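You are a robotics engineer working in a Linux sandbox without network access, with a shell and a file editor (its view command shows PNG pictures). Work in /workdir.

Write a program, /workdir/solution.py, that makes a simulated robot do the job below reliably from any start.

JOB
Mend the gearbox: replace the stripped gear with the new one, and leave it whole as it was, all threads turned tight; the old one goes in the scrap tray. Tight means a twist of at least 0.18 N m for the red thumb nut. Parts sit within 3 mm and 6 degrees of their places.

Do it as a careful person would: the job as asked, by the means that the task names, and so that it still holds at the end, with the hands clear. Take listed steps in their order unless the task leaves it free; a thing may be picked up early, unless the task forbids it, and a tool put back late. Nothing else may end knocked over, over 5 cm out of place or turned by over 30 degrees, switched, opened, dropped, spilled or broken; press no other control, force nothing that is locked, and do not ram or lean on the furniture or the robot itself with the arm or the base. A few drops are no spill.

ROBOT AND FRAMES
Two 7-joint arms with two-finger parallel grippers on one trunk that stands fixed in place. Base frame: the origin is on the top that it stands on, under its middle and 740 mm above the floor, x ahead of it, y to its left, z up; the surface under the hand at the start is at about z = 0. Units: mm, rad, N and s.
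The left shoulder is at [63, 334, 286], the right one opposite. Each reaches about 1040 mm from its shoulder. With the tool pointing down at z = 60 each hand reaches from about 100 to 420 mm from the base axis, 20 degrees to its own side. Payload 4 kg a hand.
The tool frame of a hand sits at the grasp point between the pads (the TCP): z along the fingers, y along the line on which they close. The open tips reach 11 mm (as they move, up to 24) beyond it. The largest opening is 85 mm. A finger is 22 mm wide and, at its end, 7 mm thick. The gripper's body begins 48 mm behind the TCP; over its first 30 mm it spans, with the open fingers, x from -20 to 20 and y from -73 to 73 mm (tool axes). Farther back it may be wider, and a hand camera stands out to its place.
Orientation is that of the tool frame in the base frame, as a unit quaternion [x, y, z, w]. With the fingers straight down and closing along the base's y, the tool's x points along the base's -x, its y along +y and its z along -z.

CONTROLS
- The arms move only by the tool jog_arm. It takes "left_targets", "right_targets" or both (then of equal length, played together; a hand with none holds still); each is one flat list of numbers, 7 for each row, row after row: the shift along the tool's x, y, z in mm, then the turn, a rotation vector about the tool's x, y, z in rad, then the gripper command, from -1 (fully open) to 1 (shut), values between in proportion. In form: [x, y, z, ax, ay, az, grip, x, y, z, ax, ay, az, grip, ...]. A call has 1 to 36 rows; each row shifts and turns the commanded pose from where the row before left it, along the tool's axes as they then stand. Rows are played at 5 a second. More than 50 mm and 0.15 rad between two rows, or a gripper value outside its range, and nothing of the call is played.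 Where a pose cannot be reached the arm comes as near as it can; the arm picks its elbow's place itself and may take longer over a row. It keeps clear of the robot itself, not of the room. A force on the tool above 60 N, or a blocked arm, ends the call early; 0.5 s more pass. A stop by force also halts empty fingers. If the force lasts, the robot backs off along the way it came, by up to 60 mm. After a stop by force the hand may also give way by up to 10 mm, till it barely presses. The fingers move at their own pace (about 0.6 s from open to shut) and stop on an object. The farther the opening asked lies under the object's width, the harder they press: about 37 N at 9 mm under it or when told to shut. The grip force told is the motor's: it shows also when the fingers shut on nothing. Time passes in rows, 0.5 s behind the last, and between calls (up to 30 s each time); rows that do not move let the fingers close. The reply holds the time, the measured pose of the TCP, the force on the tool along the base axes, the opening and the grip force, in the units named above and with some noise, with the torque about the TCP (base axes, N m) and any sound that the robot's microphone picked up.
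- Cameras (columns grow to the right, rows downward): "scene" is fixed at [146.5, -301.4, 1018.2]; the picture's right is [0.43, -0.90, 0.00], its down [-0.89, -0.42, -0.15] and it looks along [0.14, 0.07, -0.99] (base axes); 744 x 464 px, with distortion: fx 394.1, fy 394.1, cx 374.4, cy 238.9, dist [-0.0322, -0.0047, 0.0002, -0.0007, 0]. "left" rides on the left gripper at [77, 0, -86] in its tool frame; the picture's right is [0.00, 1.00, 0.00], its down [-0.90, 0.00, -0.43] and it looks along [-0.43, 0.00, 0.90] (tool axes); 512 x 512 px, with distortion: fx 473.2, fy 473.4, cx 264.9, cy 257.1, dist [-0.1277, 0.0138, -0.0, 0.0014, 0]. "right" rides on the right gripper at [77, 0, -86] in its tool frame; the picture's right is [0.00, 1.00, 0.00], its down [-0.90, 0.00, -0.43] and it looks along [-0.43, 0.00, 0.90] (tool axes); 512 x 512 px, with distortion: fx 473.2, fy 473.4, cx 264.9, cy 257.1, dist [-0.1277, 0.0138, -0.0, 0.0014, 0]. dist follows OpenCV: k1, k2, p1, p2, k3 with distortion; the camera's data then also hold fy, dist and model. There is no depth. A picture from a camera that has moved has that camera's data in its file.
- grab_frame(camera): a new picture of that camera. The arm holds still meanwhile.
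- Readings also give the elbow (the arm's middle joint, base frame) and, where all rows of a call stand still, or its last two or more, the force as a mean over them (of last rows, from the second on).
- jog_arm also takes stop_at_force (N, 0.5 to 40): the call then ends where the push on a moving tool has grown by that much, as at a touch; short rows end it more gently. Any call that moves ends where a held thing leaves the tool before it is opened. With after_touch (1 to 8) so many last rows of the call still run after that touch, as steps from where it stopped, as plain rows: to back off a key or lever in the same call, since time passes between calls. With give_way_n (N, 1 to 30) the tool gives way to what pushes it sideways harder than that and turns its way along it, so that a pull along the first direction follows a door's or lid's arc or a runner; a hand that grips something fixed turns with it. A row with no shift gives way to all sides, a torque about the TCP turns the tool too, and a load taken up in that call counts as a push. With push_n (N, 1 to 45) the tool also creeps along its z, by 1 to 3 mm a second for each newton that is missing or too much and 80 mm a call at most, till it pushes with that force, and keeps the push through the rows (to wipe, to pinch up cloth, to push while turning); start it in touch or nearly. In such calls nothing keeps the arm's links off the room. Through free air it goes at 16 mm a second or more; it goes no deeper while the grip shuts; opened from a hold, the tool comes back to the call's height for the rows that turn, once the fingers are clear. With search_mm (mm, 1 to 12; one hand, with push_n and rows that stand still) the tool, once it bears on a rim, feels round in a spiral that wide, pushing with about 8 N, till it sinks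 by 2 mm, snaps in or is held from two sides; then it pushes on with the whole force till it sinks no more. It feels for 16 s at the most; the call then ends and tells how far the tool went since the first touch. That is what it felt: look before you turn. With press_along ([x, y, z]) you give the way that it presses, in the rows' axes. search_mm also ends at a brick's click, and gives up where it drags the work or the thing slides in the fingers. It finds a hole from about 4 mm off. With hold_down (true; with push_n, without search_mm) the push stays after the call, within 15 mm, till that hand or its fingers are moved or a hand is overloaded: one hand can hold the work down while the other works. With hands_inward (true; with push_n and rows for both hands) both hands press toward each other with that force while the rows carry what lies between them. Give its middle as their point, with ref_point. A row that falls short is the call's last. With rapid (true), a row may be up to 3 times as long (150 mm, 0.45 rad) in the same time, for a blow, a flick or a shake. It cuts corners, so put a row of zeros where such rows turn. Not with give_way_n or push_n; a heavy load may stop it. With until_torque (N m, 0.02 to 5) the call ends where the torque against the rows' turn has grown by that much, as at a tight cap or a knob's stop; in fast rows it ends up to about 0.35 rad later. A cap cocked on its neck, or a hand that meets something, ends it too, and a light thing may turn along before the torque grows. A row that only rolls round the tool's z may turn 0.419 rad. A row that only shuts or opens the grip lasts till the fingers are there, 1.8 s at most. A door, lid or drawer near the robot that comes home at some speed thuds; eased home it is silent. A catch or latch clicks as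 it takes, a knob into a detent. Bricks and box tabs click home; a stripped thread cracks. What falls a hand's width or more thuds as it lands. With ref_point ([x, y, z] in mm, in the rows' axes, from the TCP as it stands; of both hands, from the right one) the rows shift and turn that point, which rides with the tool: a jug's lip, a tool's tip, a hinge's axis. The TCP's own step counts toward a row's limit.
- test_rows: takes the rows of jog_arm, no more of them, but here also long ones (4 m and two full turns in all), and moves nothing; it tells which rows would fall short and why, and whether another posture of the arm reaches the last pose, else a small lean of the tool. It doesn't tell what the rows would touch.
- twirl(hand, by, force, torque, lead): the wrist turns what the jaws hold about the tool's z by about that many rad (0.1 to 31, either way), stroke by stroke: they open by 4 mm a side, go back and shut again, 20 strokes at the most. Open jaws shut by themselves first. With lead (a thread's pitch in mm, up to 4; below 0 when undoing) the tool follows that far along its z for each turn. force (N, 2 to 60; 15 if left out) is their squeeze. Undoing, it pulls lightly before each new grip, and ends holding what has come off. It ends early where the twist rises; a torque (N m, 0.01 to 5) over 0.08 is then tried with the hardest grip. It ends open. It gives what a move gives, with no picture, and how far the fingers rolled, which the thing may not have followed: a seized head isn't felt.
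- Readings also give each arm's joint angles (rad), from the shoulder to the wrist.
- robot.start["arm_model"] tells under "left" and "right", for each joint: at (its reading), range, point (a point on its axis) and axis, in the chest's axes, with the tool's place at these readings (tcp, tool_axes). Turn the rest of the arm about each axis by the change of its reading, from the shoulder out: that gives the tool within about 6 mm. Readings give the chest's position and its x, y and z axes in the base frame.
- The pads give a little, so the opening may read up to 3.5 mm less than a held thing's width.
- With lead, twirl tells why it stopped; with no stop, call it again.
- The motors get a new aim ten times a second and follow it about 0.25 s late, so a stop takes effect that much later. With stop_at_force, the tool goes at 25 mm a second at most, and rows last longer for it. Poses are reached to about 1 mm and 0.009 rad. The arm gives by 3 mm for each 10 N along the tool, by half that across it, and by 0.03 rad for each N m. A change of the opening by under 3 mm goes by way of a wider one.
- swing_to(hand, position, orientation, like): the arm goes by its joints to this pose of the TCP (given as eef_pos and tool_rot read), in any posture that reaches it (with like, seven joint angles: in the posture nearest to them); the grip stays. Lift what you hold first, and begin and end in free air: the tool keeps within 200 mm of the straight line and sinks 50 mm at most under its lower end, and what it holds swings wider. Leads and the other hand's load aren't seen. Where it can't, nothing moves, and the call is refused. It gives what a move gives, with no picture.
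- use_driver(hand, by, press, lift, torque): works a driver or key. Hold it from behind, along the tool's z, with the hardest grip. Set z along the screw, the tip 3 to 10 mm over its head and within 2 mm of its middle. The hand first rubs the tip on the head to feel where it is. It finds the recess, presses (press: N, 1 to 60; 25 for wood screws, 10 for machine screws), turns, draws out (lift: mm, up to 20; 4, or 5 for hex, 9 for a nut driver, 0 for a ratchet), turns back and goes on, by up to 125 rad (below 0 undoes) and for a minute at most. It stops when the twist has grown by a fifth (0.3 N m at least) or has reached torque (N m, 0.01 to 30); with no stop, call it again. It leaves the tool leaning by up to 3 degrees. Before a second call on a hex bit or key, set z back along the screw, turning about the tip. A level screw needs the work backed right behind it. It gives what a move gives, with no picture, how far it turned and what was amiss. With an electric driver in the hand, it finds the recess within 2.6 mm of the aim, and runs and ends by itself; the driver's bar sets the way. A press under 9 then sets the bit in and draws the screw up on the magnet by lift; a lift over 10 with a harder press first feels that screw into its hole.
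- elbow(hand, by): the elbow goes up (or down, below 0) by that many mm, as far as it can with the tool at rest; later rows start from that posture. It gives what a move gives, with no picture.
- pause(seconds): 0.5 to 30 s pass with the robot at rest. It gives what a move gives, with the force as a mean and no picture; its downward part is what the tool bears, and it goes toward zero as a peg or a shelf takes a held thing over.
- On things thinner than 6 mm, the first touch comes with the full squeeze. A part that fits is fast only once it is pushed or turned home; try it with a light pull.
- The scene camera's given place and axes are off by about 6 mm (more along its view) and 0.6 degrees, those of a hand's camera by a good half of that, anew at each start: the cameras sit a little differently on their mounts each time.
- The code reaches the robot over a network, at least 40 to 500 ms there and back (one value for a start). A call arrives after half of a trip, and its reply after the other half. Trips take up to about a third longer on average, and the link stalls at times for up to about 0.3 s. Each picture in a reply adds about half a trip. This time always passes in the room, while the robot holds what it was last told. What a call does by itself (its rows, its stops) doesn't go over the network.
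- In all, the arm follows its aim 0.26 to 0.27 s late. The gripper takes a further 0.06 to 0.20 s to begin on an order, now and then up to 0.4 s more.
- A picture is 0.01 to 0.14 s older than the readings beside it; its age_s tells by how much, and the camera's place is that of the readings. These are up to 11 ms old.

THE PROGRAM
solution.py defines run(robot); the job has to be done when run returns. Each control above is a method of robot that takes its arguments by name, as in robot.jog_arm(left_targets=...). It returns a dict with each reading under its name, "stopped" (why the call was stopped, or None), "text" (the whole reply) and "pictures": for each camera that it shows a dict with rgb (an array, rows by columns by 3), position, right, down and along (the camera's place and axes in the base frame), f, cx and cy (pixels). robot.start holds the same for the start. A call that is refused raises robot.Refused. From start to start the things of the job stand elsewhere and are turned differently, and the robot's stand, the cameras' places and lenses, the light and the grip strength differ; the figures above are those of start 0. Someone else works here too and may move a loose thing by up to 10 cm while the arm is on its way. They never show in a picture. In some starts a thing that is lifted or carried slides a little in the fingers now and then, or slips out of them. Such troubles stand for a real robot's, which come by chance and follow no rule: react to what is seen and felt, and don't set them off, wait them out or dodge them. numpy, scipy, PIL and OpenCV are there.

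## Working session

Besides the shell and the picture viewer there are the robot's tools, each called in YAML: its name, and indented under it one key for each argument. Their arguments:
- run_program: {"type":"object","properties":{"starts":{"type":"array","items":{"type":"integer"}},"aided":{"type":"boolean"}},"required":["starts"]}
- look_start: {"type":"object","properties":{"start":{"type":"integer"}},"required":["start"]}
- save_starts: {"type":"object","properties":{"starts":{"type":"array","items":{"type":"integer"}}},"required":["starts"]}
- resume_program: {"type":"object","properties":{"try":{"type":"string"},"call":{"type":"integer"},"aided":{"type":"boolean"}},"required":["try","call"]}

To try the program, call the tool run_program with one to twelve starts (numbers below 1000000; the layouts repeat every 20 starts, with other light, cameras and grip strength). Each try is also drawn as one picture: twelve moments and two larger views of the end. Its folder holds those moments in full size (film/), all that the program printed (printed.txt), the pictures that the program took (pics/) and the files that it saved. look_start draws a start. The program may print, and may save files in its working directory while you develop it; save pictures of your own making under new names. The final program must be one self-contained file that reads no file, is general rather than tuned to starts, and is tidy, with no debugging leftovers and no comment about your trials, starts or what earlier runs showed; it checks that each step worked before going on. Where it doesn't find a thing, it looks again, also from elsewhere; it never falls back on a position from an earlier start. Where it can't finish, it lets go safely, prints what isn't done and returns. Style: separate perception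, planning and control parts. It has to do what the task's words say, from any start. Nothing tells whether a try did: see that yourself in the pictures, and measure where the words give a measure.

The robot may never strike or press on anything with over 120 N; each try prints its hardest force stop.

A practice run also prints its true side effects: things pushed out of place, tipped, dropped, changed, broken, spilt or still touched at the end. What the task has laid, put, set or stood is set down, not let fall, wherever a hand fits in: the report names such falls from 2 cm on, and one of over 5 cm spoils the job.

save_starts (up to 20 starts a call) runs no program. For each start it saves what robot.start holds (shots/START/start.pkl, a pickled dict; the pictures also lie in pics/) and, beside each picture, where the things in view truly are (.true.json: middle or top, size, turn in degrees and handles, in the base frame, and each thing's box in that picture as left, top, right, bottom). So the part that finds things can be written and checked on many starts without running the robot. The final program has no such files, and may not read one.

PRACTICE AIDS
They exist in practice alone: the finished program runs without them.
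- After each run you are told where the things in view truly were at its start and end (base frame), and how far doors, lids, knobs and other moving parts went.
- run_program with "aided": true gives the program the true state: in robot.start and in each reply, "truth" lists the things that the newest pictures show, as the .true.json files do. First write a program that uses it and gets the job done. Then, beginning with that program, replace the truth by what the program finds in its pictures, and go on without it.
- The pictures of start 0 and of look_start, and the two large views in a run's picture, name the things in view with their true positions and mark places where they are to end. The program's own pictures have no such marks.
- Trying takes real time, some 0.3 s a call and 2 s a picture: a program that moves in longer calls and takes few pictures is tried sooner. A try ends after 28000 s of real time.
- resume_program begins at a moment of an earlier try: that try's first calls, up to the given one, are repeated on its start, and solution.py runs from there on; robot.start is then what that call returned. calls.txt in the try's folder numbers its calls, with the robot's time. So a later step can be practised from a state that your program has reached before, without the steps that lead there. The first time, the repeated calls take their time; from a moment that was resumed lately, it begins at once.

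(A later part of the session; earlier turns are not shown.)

run_program:
  starts: [80,81,83,84,87,89,92,93,94,95,96,98]
  aided: true

```text
start 80: the program ran to its end; ended at 2105 s after 1229 calls; force stops 0; side effects: none; picture: runs/031_start80/film.png
truly, at the start (base frame, mm): new gear middle [122.0, -245.0, 10.0], turned -51.0 degrees; green gear middle [264.0, -172.0, 42.0], turned -45.0 degrees; orange output gear middle [291.0, -199.0, 64.0], turned -45.0 degrees; long sleeve middle [238.0, -146.0, 54.0], turned -45.0 degrees; short sleeve middle [264.0, -172.0, 59.0], turned -45.0 degrees; clear gearbox cover middle [260.0, -168.0, 82.0], turned -45.0 degrees; red thumb nut middle [172.0, -125.0, 81.0], turned -45.0 degrees; red thumb nut middle [217.0, -80.0, 81.0], turned -45.0 degrees; red thumb nut middle [325.0, -233.0, 81.0], turned -45.0 degrees; stripped gear middle [239.0, -144.0, 31.0], turned -45.0 degrees; scrap tray top [467.0, -354.0, 4.0], turned -45.0 degrees; leaflet middle [603.0, 1.0, 133.0], turned -40.0 degrees; scrap tray middle [467.0, -354.0, 18.0], turned -45.0 degrees
truly, at the end (base frame, mm): new gear middle [238.0, -146.0, 31.0], turned -128.0 degrees; green gear middle [264.0, -172.0, 42.0], turned -33.0 degrees; orange output gear middle [291.0, -199.0, 64.0], turned -64.0 degrees; long sleeve middle [238.0, -146.0, 54.0], turned -75.0 degrees; short sleeve middle [264.0, -172.0, 59.0], turned -1.0 degrees; clear gearbox cover middle [258.0, -168.0, 81.0], turned -45.0 degrees; red thumb nut middle [172.0, -125.0, 81.0], turned 19.0 degrees; red thumb nut middle [217.0, -80.0, 81.0], turned -37.0 degrees; red thumb nut middle [325.0, -233.0, 81.0], turned -38.0 degrees; stripped gear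 middle [454.0, -347.0, 14.0], turned -45.0 degrees; scrap tray top [467.0, -354.0, 4.0], turned -45.0 degrees; leaflet middle [603.0, 1.0, 133.0], turned -40.0 degrees
Trying again: the long sleeve is not in the fingers.
Trying again: the orange gear is not where it was.
Trying again: the cover is not in the fingers.
Trying again: the cover is not where it was.
Trying again: the thumb nut is not in the fingers.
Done: the new gear is in, the nuts are tight, and the stripped gear is in the scrap tray.

start 81: the program ran to its end; ended at 2208 s after 1266 calls; force stops 0; side effects: none; picture: runs/031_start81/film.png
truly, at the start (base frame, mm): new gear middle [233.0, 85.0, 10.0], turned -177.0 degrees; green gear middle [215.0, -258.0, 42.0], turned -90.0 degrees; orange output gear middle [215.0, -296.0, 64.0], turned -90.0 degrees; long sleeve middle [215.0, -221.0, 54.0], turned -90.0 degrees; short sleeve middle [215.0, -258.0, 59.0], turned -90.0 degrees; clear gearbox cover middle [215.0, -252.0, 82.0], turned -90.0 degrees; red thumb nut middle [183.0, -160.0, 81.0], turned -90.0 degrees; red thumb nut middle [247.0, -160.0, 81.0], turned -90.0 degrees; red thumb nut middle [215.0, -344.0, 81.0], turned -90.0 degrees; stripped gear middle [217.0, -221.0, 31.0], turned -90.0 degrees; scrap tray top [230.0, -530.0, 4.0], turned -90.0 degrees; scrap tray middle [230.0, -530.0, 18.0], turned -90.0 degrees; leaflet middle [584.0, -142.0, 133.0], turned -71.0 degrees; small stock bin middle [300.0, -835.0, 35.0], turned -90.0 degrees
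truly, at the end (base frame, mm): new gear middle [117.0, -231.0, 10.0], turned -5.0 degrees; green gear middle [346.0, 30.0, 10.0], turned -60.0 degrees; orange output gear middle [177.0, 7.0, 21.0], turned -93.0 degrees; long sleeve middle [273.0, -16.0, 13.0], turned -87.0 degrees; short sleeve middle [368.0, -135.0, 7.0], turned -79.0 degrees; clear gearbox cover middle [357.0, 160.0, 15.0], turned 150.0 degrees; red thumb nut middle [225.0, -65.0, 9.0], turned 37.0 degrees; red thumb nut middle [319.0, -64.0, 9.0], turned 15.0 degrees; red thumb nut middle [344.0, -209.0, 9.0], turned -155.0 degrees; stripped gear middle [235.0, -532.0, 14.0], turned -153.0 degrees; leaflet middle [584.0, -142.0, 133.0], turned -71.0 degrees; small stock bin middle [300.0, 335.0, 35.0], turned -90.0 degrees
Trying again: the green gear is not in the fingers.
Trying again: the green gear is not in the fingers.
Trying again: the stripped gear is not in the fingers.
Trying again: the new gear is not in the fingers.
Trying again: the fingers did not get hold of the new gear.
Trying again: the fingers did not get hold of the new gear.
Trying again: the fingers did not get hold of the new gear.
Trying again: the fingers did not get hold of the new gear.
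Trying again: the hand has no room there.
Trying again: the fingers did not get hold of the new gear.
Trying again: the fingers did not get hold of the new gear.
Trying again: the hand has no room there.
Trying again: the fingers did not get hold of the new gear.
Trying again: the hand has no room there.
Trying again: the fingers did not get hold of the new gear.
Trying again: the fingers did not get hold of the new gear.
Giving up: Stuck('the new gear could not be brought to the seat').
Not done: new gear to the seat, green gear to the seat, orange gear to the seat, long sleeve to the seat, short sleeve to the seat, cover to the seat, thumb nut to the seat, thumb nut to the seat, thumb nut to the seat.

start 83: the program ran to its end; ended at 2091 s after 1273 calls; force stops 0; side effects: none; picture: runs/031_start83/film.png
truly, at the start (base frame, mm): new gear middle [135.0, 36.0, 10.0], turned 77.0 degrees; green gear middle [215.0, -258.0, 42.0], turned -90.0 degrees; orange output gear middle [215.0, -296.0, 64.0], turned -90.0 degrees; long sleeve middle [215.0, -221.0, 54.0], turned -90.0 degrees; short sleeve middle [215.0, -258.0, 59.0], turned -90.0 degrees; clear gearbox cover middle [215.0, -252.0, 82.0], turned -90.0 degrees; red thumb nut middle [183.0, -160.0, 81.0], turned -90.0 degrees; red thumb nut middle [247.0, -160.0, 81.0], turned -90.0 degrees; stripped gear middle [217.0, -221.0, 31.0], turned -90.0 degrees; scrap tray top [230.0, -530.0, 4.0], turned -90.0 degrees; leaflet middle [565.0, -312.0, 133.0], turned -104.0 degrees; scrap tray middle [230.0, -530.0, 18.0], turned -90.0 degrees
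truly, at the end (base frame, mm): new gear middle [215.0, -221.0, 31.0], turned 35.0 degrees; green gear middle [215.0, -258.0, 42.0], turned -107.0 degrees; orange output gear middle [215.0, -296.0, 64.0], turned -13.0 degrees; long sleeve middle [215.0, -222.0, 54.0], turned -90.0 degrees; short sleeve middle [215.0, -258.0, 59.0], turned -90.0 degrees; clear gearbox cover middle [215.0, -252.0, 81.0], turned -90.0 degrees; red thumb nut middle [183.0, -160.0, 81.0], turned -44.0 degrees; red thumb nut middle [247.0, -160.0, 81.0], turned -87.0 degrees; red thumb nut middle [215.0, -344.0, 81.0], turned 80.0 degrees; stripped gear middle [236.0, -528.0, 14.0], turned 57.0 degrees; scrap tray top [230.0, -530.0, 4.0], turned -90.0 degrees; leaflet middle [565.0, -312.0, 133.0], turned -104.0 degrees
Trying again: the stripped gear is not in the fingers.
Trying again: the new gear is not in the fingers.
Trying again: the orange gear is not in the fingers.
Trying again: the short sleeve slid in the fingers.
Trying again: the thumb nut is not in the fingers.
Done: the new gear is in, the nuts are tight, and the stripped gear is in the scrap tray.

start 84: the program ran to its end; ended at 2613 s after 1579 calls; force stops 0; side effects: none; picture: runs/031_start84/film.png
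truly, at the start (base frame, mm): new gear middle [235.0, 22.0, 10.0], turned -180.0 degrees; green gear middle [215.0, -308.0, 42.0], turned -90.0 degrees; orange output gear middle [215.0, -346.0, 64.0], turned -90.0 degrees; long sleeve middle [215.0, -271.0, 54.0], turned -90.0 degrees; short sleeve middle [215.0, -308.0, 59.0], turned -90.0 degrees; clear gearbox cover middle [215.0, -302.0, 82.0], turned -90.0 degrees; red thumb nut middle [183.0, -210.0, 81.0], turned -90.0 degrees; red thumb nut middle [247.0, -210.0, 81.0], turned -90.0 degrees; red thumb nut middle [215.0, -394.0, 81.0], turned -90.0 degrees; stripped gear middle [217.0, -271.0, 31.0], turned -90.0 degrees; leaflet middle [499.0, -418.0, 133.0], turned -88.0 degrees; scrap tray middle [230.0, -580.0, 18.0], turned -90.0 degrees
truly, at the end (base frame, mm): new gear middle [215.0, -272.0, 31.0], turned 173.0 degrees; green gear middle [215.0, -308.0, 42.0], turned 19.0 degrees; orange output gear middle [215.0, -346.0, 64.0], turned -126.0 degrees; long sleeve middle [215.0, -271.0, 54.0], turned -90.0 degrees; short sleeve middle [215.0, -308.0, 59.0], turned -90.0 degrees; clear gearbox cover middle [216.0, -301.0, 81.0], turned -90.0 degrees; red thumb nut middle [183.0, -210.0, 81.0], turned -70.0 degrees; red thumb nut middle [247.0, -210.0, 81.0], turned -87.0 degrees; red thumb nut middle [215.0, -394.0, 81.0], turned -83.0 degrees; stripped gear middle [232.0, -581.0, 14.0], turned 169.0 degrees; small stock bin middle [300.0, 285.0, 35.0], turned -90.0 degrees
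Trying again: the cover is not in the fingers.
Trying again: the cover is not where it was.
Trying again: the green gear is not in the fingers.
Trying again: the green gear did not come up: stopped in row 5 (left hand): the force on the tool changed by as much as was asked; the commanded pose now lies on the row's line, as far along as the tool got.
Trying again: the stripped gear is not in the fingers.
Trying again: the new gear is not in the fingers.
Trying again: the green gear slid in the fingers.
Trying again: the thumb nut is not where it was.
Done: the new gear is in, the nuts are tight, and the stripped gear is in the scrap tray.

start 87: the program ran to its end; ended at 2393 s after 1400 calls; force stops 0; side effects: none; picture: runs/031_start87/film.png
truly, at the start (base frame, mm): new gear middle [70.0, 178.0, 10.0], turned -120.0 degrees; green gear middle [215.0, 42.0, 42.0], turned -90.0 degrees; orange output gear middle [215.0, 4.0, 64.0], turned -90.0 degrees; long sleeve middle [215.0, 79.0, 54.0], turned -90.0 degrees; short sleeve middle [215.0, 42.0, 59.0], turned -90.0 degrees; clear gearbox cover middle [215.0, 48.0, 82.0], turned -90.0 degrees; red thumb nut middle [183.0, 140.0, 81.0], turned -90.0 degrees; red thumb nut middle [247.0, 140.0, 81.0], turned -90.0 degrees; red thumb nut middle [215.0, -44.0, 81.0], turned -90.0 degrees; stripped gear middle [217.0, 79.0, 31.0], turned -90.0 degrees; scrap tray top [230.0, -230.0, 4.0], turned -90.0 degrees; leaflet middle [475.0, 82.0, 133.0], turned -70.0 degrees; scrap tray middle [230.0, -230.0, 18.0], turned -90.0 degrees
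truly, at the end (base frame, mm): new gear middle [215.0, 79.0, 31.0], turned -90.0 degrees; green gear middle [215.0, 42.0, 42.0], turned -75.0 degrees; orange output gear middle [215.0, 4.0, 64.0], turned 139.0 degrees; long sleeve middle [215.0, 78.0, 54.0], turned -90.0 degrees; short sleeve middle [215.0, 42.0, 59.0], turned -3.0 degrees; clear gearbox cover middle [214.0, 48.0, 81.0], turned -90.0 degrees; red thumb nut middle [183.0, 140.0, 81.0], turned -98.0 degrees; red thumb nut middle [247.0, 140.0, 81.0], turned 64.0 degrees; red thumb nut middle [215.0, -44.0, 81.0], turned -97.0 degrees; stripped gear middle [233.0, -228.0, 14.0], turned 91.0 degrees; scrap tray top [230.0, -230.0, 4.0], turned -90.0 degrees; scrap tray middle [230.0, -230.0, 18.0], turned -90.0 degrees; leaflet middle [475.0, 82.0, 133.0], turned -70.0 degrees
Trying again: the thumb nut is not in the fingers.
Trying again: the short sleeve is not in the fingers.
Trying again: the orange gear is not in the fingers.
Trying again: the stripped gear is not in the fingers.
Done: the new gear is in, the nuts are tight, and the stripped gear is in the scrap tray.

start 89: the program ran to its end; ended at 1773 s after 1129 calls; force stops 0; side effects: none; picture: runs/031_start89/film.png
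truly, at the start (base frame, mm): new gear middle [237.0, 310.0, 10.0], turned 72.0 degrees; green gear middle [215.0, 42.0, 42.0], turned -90.0 degrees; orange output gear middle [215.0, 4.0, 64.0], turned -90.0 degrees; long sleeve middle [215.0, 79.0, 54.0], turned -90.0 degrees; short sleeve middle [215.0, 42.0, 59.0], turned -90.0 degrees; clear gearbox cover middle [215.0, 48.0, 82.0], turned -90.0 degrees; red thumb nut middle [183.0, 140.0, 81.0], turned -90.0 degrees; red thumb nut middle [247.0, 140.0, 81.0], turned -90.0 degrees; red thumb nut middle [215.0, -44.0, 81.0], turned -90.0 degrees; stripped gear middle [217.0, 79.0, 31.0], turned -90.0 degrees; scrap tray top [148.0, -116.0, 4.0], turned 172.0 degrees; leaflet middle [464.0, 127.0, 133.0], turned -85.0 degrees; scrap tray middle [148.0, -116.0, 18.0], turned 172.0 degrees
truly, at the end (base frame, mm): new gear middle [215.0, 78.0, 31.0], turned 62.0 degrees; green gear middle [215.0, 42.0, 42.0], turned -16.0 degrees; orange output gear middle [215.0, 4.0, 64.0], turned -96.0 degrees; long sleeve middle [215.0, 78.0, 54.0], turned -90.0 degrees; short sleeve middle [215.0, 42.0, 59.0], turned -1.0 degrees; clear gearbox cover middle [216.0, 47.0, 81.0], turned -90.0 degrees; red thumb nut middle [183.0, 140.0, 81.0], turned -120.0 degrees; red thumb nut middle [247.0, 140.0, 81.0], turned -86.0 degrees; red thumb nut middle [215.0, -44.0, 81.0], turned -87.0 degrees; stripped gear middle [154.0, -114.0, 14.0], turned -97.0 degrees; scrap tray top [148.0, -116.0, 4.0], turned 172.0 degrees; scrap tray middle [148.0, -116.0, 18.0], turned 172.0 degrees; leaflet middle [464.0, 127.0, 133.0], turned -85.0 degrees
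Trying again: the green gear is not in the fingers.
Trying again: the short sleeve is not in the fingers.
Trying again: the short sleeve is not in the fingers.
Done: the new gear is in, the nuts are tight, and the stripped gear is in the scrap tray.

start 92: the program ran to its end; ended at 2754 s after 1490 calls; force stops 0; side effects: none; picture: runs/031_start92/film.png
truly, at the start (base frame, mm): new gear middle [296.0, 251.0, 10.0], turned 142.0 degrees; green gear middle [215.0, 42.0, 42.0], turned -90.0 degrees; orange output gear middle [215.0, 4.0, 64.0], turned -90.0 degrees; long sleeve middle [215.0, 79.0, 54.0], turned -90.0 degrees; short sleeve middle [215.0, 42.0, 59.0], turned -90.0 degrees; clear gearbox cover middle [215.0, 48.0, 82.0], turned -90.0 degrees; red thumb nut middle [183.0, 140.0, 81.0], turned -90.0 degrees; red thumb nut middle [247.0, 140.0, 81.0], turned -90.0 degrees; red thumb nut middle [215.0, -44.0, 81.0], turned -90.0 degrees; stripped gear middle [217.0, 79.0, 31.0], turned -90.0 degrees; scrap tray top [230.0, -230.0, 4.0], turned -90.0 degrees; leaflet middle [528.0, 96.0, 133.0], turned -74.0 degrees; scrap tray middle [230.0, -230.0, 18.0], turned -90.0 degrees
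truly, at the end (base frame, mm): new gear middle [215.0, 79.0, 31.0], turned 158.0 degrees; green gear middle [215.0, 42.0, 42.0], turned -19.0 degrees; orange output gear middle [215.0, 4.0, 64.0], turned -108.0 degrees; long sleeve middle [215.0, 78.0, 54.0], turned -112.0 degrees; short sleeve middle [215.0, 43.0, 59.0], turned -90.0 degrees; clear gearbox cover middle [216.0, 49.0, 81.0], turned -90.0 degrees; red thumb nut middle [183.0, 140.0, 81.0], turned -73.0 degrees; red thumb nut middle [247.0, 140.0, 81.0], turned 124.0 degrees; red thumb nut middle [215.0, -44.0, 81.0], turned -129.0 degrees; stripped gear middle [237.0, -226.0, 14.0], turned -104.0 degrees; scrap tray top [230.0, -230.0, 4.0], turned -90.0 degrees; scrap tray middle [230.0, -230.0, 18.0], turned -90.0 degrees; leaflet middle [528.0, 96.0, 133.0], turned -74.0 degrees
Trying again: the orange gear is not in the fingers.
Trying again: the green gear is not in the fingers.
Trying again: the stripped gear is not in the fingers.
Trying again: the thumb nut is not in the fingers.
Trying again: the thumb nut is not in the fingers.
Done: the new gear is in, the nuts are tight, and the stripped gear is in the scrap tray.

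start 93: the program ran to its end; ended at 1365 s after 771 calls; force stops 0; side effects: none; picture: runs/031_start93/film.png
truly, at the start (base frame, mm): new gear middle [163.0, 407.0, 10.0], turned 110.0 degrees; green gear middle [215.0, 142.0, 42.0], turned -90.0 degrees; orange output gear middle [215.0, 104.0, 64.0], turned -90.0 degrees; long sleeve middle [215.0, 179.0, 54.0], turned -90.0 degrees; short sleeve middle [215.0, 142.0, 59.0], turned -90.0 degrees; clear gearbox cover middle [215.0, 148.0, 82.0], turned -90.0 degrees; red thumb nut middle [183.0, 240.0, 81.0], turned -90.0 degrees; red thumb nut middle [247.0, 240.0, 81.0], turned -90.0 degrees; red thumb nut middle [215.0, 56.0, 81.0], turned -90.0 degrees; stripped gear middle [217.0, 179.0, 31.0], turned -90.0 degrees; scrap tray top [221.0, -37.0, 4.0], turned 82.0 degrees; leaflet middle [492.0, 232.0, 133.0], turned -99.0 degrees; scrap tray middle [221.0, -37.0, 18.0], turned 82.0 degrees; small stock bin middle [300.0, 735.0, 35.0], turned -90.0 degrees
truly, at the end (base frame, mm): new gear middle [163.0, 407.0, 10.0], turned 110.0 degrees; green gear middle [415.0, -64.0, 10.0], turned -157.0 degrees; orange output gear middle [272.0, -183.0, 21.0], turned -123.0 degrees; long sleeve middle [102.0, 159.0, 13.0], turned -112.0 degrees; short sleeve middle [344.0, -40.0, 7.0], turned -169.0 degrees; clear gearbox cover middle [479.0, -265.0, 15.0], turned -137.0 degrees; red thumb nut middle [344.0, -113.0, 9.0], turned 89.0 degrees; red thumb nut middle [441.0, -137.0, 9.0], turned -46.0 degrees; red thumb nut middle [368.0, -208.0, 9.0], turned -46.0 degrees; stripped gear middle [74.0, 140.0, 22.0], turned 170.0 degrees; scrap tray top [221.0, -37.0, 4.0], turned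 82.0 degrees; small stock bin middle [300.0, -435.0, 35.0], turned -90.0 degrees; scrap tray middle [221.0, -37.0, 18.0], turned 82.0 degrees
Trying again: the cover is not in the fingers.
Trying again: the long sleeve is not in the fingers.
Trying again: the stripped gear is not in the fingers.
Trying again: the right hand found no way.
Trying again: the right hand found no way.
Trying again: the right hand found no way.
Trying again: the right hand found no way.
Trying again: the right hand found no way.
Trying again: the right hand found no way.
Trying again: the right hand found no way.
Trying again: the right hand found no way.
Trying again: the right hand found no way.
Trying again: the right hand found no way.
Trying again: the right hand found no way.
Trying again: the right hand found no way.
Trying again: the right hand found no way.
Giving up: Stuck('the new gear could not be brought to the seat').
Not done: new gear to the seat, green gear to the seat, orange gear to the seat, long sleeve to the seat, short sleeve to the seat, cover to the seat, thumb nut to the seat, thumb nut to the seat, thumb nut to the seat.

start 94: the program ran to its end; ended at 2258 s after 1232 calls; force stops 0; side effects: none; picture: runs/031_start94/film.png
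truly, at the start (base frame, mm): new gear middle [203.0, -101.0, 10.0], turned -35.0 degrees; green gear middle [215.0, -308.0, 42.0], turned -90.0 degrees; orange output gear middle [215.0, -346.0, 64.0], turned -90.0 degrees; long sleeve middle [215.0, -271.0, 54.0], turned -90.0 degrees; clear gearbox cover middle [215.0, -302.0, 82.0], turned -90.0 degrees; red thumb nut middle [183.0, -210.0, 81.0], turned -90.0 degrees; red thumb nut middle [247.0, -210.0, 81.0], turned -90.0 degrees; red thumb nut middle [215.0, -394.0, 81.0], turned -90.0 degrees; stripped gear middle [217.0, -271.0, 31.0], turned -90.0 degrees; scrap tray middle [230.0, -580.0, 18.0], turned -90.0 degrees; leaflet middle [586.0, -336.0, 133.0], turned -93.0 degrees; small stock bin middle [300.0, -885.0, 35.0], turned -90.0 degrees
truly, at the end (base frame, mm): new gear middle [215.0, -272.0, 31.0], turned -34.0 degrees; green gear middle [215.0, -308.0, 42.0], turned 168.0 degrees; orange output gear middle [215.0, -346.0, 64.0], turned -98.0 degrees; long sleeve middle [215.0, -272.0, 54.0], turned -90.0 degrees; short sleeve middle [215.0, -308.0, 59.0], turned -90.0 degrees; clear gearbox cover middle [216.0, -302.0, 81.0], turned -90.0 degrees; red thumb nut middle [183.0, -210.0, 81.0], turned -43.0 degrees; red thumb nut middle [247.0, -210.0, 81.0], turned -83.0 degrees; red thumb nut middle [215.0, -394.0, 81.0], turned -48.0 degrees; stripped gear middle [233.0, -579.0, 14.0], turned 80.0 degrees; scrap tray top [230.0, -580.0, 4.0], turned -90.0 degrees; small stock bin middle [300.0, 285.0, 35.0], turned -90.0 degrees
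Trying again: the thumb nut is not in the fingers.
Trying again: the new gear is not in the fingers.
Trying again: the green gear is not in the fingers.
Done: the new gear is in, the nuts are tight, and the stripped gear is in the scrap tray.

start 95: the program ran to its end; ended at 2197 s after 1401 calls; force stops 0; side effects: none; picture: runs/031_start95/film.png
truly, at the start (base frame, mm): new gear middle [135.0, -17.0, 10.0], turned -13.0 degrees; green gear middle [215.0, -258.0, 42.0], turned -90.0 degrees; orange output gear middle [215.0, -296.0, 64.0], turned -90.0 degrees; long sleeve middle [215.0, -221.0, 54.0], turned -90.0 degrees; short sleeve middle [215.0, -258.0, 59.0], turned -90.0 degrees; clear gearbox cover middle [215.0, -252.0, 82.0], turned -90.0 degrees; red thumb nut middle [183.0, -160.0, 81.0], turned -90.0 degrees; red thumb nut middle [247.0, -160.0, 81.0], turned -90.0 degrees; red thumb nut middle [215.0, -344.0, 81.0], turned -90.0 degrees; stripped gear middle [217.0, -221.0, 31.0], turned -90.0 degrees; scrap tray top [230.0, -530.0, 4.0], turned -90.0 degrees; scrap tray middle [230.0, -530.0, 18.0], turned -90.0 degrees; small stock bin middle [300.0, -835.0, 35.0], turned -90.0 degrees; leaflet middle [578.0, -306.0, 133.0], turned -99.0 degrees
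truly, at the end (base frame, mm): new gear middle [215.0, -222.0, 31.0], turned -34.0 degrees; green gear middle [215.0, -258.0, 42.0], turned -103.0 degrees; orange output gear middle [215.0, -296.0, 64.0], turned -97.0 degrees; long sleeve middle [215.0, -221.0, 54.0], turned -91.0 degrees; short sleeve middle [215.0, -258.0, 59.0], turned -68.0 degrees; clear gearbox cover middle [215.0, -251.0, 81.0], turned -90.0 degrees; red thumb nut middle [183.0, -160.0, 81.0], turned -88.0 degrees; red thumb nut middle [247.0, -160.0, 81.0], turned -131.0 degrees; red thumb nut middle [215.0, -344.0, 81.0], turned 73.0 degrees; stripped gear middle [230.0, -533.0, 14.0], turned 146.0 degrees; scrap tray top [230.0, -530.0, 4.0], turned -90.0 degrees; leaflet middle [578.0, -306.0, 133.0], turned -99.0 degrees
Trying again: the green gear is not in the fingers.
Trying again: the orange gear is not in the fingers.
Trying again: the cover is not in the fingers.
Trying again: something is in the way of the cover.
Trying again: the cover is not where it was.
Trying again: the cover is not where it was.
Trying again: the thumb nut is not where it was.
Done: the new gear is in, the nuts are tight, and the stripped gear is in the scrap tray.

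start 96: the program ran to its end; ended at 4860 s after 3198 calls; force stops 0; side effects: none; picture: runs/031_start96/film.png
truly, at the start (base frame, mm): new gear middle [418.0, 166.0, 10.0], turned 135.0 degrees; green gear middle [253.0, 161.0, 42.0], turned -135.0 degrees; orange output gear middle [225.0, 133.0, 64.0], turned -135.0 degrees; long sleeve middle [278.0, 186.0, 54.0], turned -135.0 degrees; short sleeve middle [253.0, 161.0, 59.0], turned -135.0 degrees; clear gearbox cover middle [257.0, 165.0, 82.0], turned -135.0 degrees; red thumb nut middle [299.0, 252.0, 81.0], turned -135.0 degrees; red thumb nut middle [344.0, 207.0, 81.0], turned -135.0 degrees; red thumb nut middle [192.0, 100.0, 81.0], turned -135.0 degrees; stripped gear middle [280.0, 185.0, 31.0], turned -135.0 degrees; scrap tray top [161.0, 4.0, 4.0], turned 35.0 degrees; leaflet middle [488.0, -18.0, 133.0], turned -125.0 degrees; scrap tray middle [161.0, 4.0, 18.0], turned 35.0 degrees
truly, at the end (base frame, mm): new gear middle [278.0, 187.0, 31.0], turned -135.0 degrees; green gear middle [252.0, 160.0, 42.0], turned -150.0 degrees; orange output gear middle [225.0, 133.0, 64.0], turned -128.0 degrees; long sleeve middle [362.0, 186.0, 16.0], turned 69.0 degrees; short sleeve middle [226.0, 247.0, 7.0], turned -42.0 degrees; clear gearbox cover middle [-28.0, 149.0, 15.0], turned -171.0 degrees; red thumb nut middle [176.0, 249.0, 9.0], turned -29.0 degrees; red thumb nut middle [222.0, -108.0, 9.0], turned 133.0 degrees; red thumb nut middle [319.0, 56.0, 9.0], turned -2.0 degrees; stripped gear middle [162.0, 8.0, 14.0], turned -122.0 degrees; scrap tray top [161.0, 4.0, 4.0], turned 35.0 degrees; leaflet middle [488.0, -18.0, 133.0], turned -125.0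 degrees; scrap tray middle [161.0, 4.0, 18.0], turned 35.0 degrees
Trying again: the thumb nut is not in the fingers.
Trying again: the short sleeve is not in the fingers.
Trying again: the new gear is not in the fingers.
Trying again: the new gear is not in the fingers.
Trying again: the green gear is not where it was.
Trying again: the long sleeve is not in the fingers.
Trying again: the fingers did not get hold of the long sleeve.
Trying again: the right arm was stopped on its way: stopped in row 11 (right hand): the arm was blocked (upper arm on something outside); the commanded pose is now the measured one.
Trying again: the long sleeve was not found.
Trying again: the fingers did not get hold of the long sleeve.
Trying again: the fingers did not get hold of the long sleeve.
Trying again: the long sleeve was not found.
Trying again: the right arm was stopped on its way: stopped in row 12 (right hand): the arm was blocked (upper arm on something outside); the commanded pose is now the measured one.
Trying again: the right arm was stopped on its way: stopped in row 11 (right hand): the arm was blocked (upper arm on something outside); the commanded pose is now the measured one.
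Giving up: Stuck('the long sleeve could not be brought to the seat').
Not done: long sleeve to the seat, short sleeve to the seat, cover to the seat, thumb nut to the seat, thumb nut to the seat, thumb nut to the seat.

start 98: the program ran to its end; ended at 1852 s after 1178 calls; force stops 0; side effects: none; picture: runs/031_start98/film.png
truly, at the start (base frame, mm): new gear middle [257.0, 279.0, 10.0], turned -176.0 degrees; green gear middle [215.0, 42.0, 42.0], turned -90.0 degrees; orange output gear middle [215.0, 4.0, 64.0], turned -90.0 degrees; long sleeve middle [215.0, 79.0, 54.0], turned -90.0 degrees; short sleeve middle [215.0, 42.0, 59.0], turned -90.0 degrees; clear gearbox cover middle [215.0, 48.0, 82.0], turned -90.0 degrees; red thumb nut middle [183.0, 140.0, 81.0], turned -90.0 degrees; red thumb nut middle [247.0, 140.0, 81.0], turned -90.0 degrees; red thumb nut middle [215.0, -44.0, 81.0], turned -90.0 degrees; stripped gear middle [217.0, 79.0, 31.0], turned -90.0 degrees; scrap tray top [230.0, -230.0, 4.0], turned -90.0 degrees; leaflet middle [598.0, 60.0, 133.0], turned -84.0 degrees; scrap tray middle [230.0, -230.0, 18.0], turned -90.0 degrees
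truly, at the end (base frame, mm): new gear middle [215.0, 78.0, 31.0], turned 173.0 degrees; green gear middle [215.0, 42.0, 42.0], turned -56.0 degrees; orange output gear middle [215.0, 4.0, 64.0], turned -91.0 degrees; long sleeve middle [215.0, 79.0, 54.0], turned -90.0 degrees; short sleeve middle [215.0, 42.0, 59.0], turned -91.0 degrees; clear gearbox cover middle [215.0, 48.0, 81.0], turned -90.0 degrees; red thumb nut middle [183.0, 140.0, 81.0], turned -89.0 degrees; red thumb nut middle [247.0, 140.0, 81.0], turned -83.0 degrees; red thumb nut middle [215.0, -44.0, 81.0], turned -90.0 degrees; stripped gear middle [230.0, -232.0, 14.0], turned -134.0 degrees; scrap tray top [230.0, -230.0, 4.0], turned -90.0 degrees; scrap tray middle [230.0, -230.0, 18.0], turned -90.0 degrees
Trying again: the stripped gear is not in the fingers.
Trying again: the green gear is not in the fingers.
Done: the new gear is in, the nuts are tight, and the stripped gear is in the scrap tray.
```

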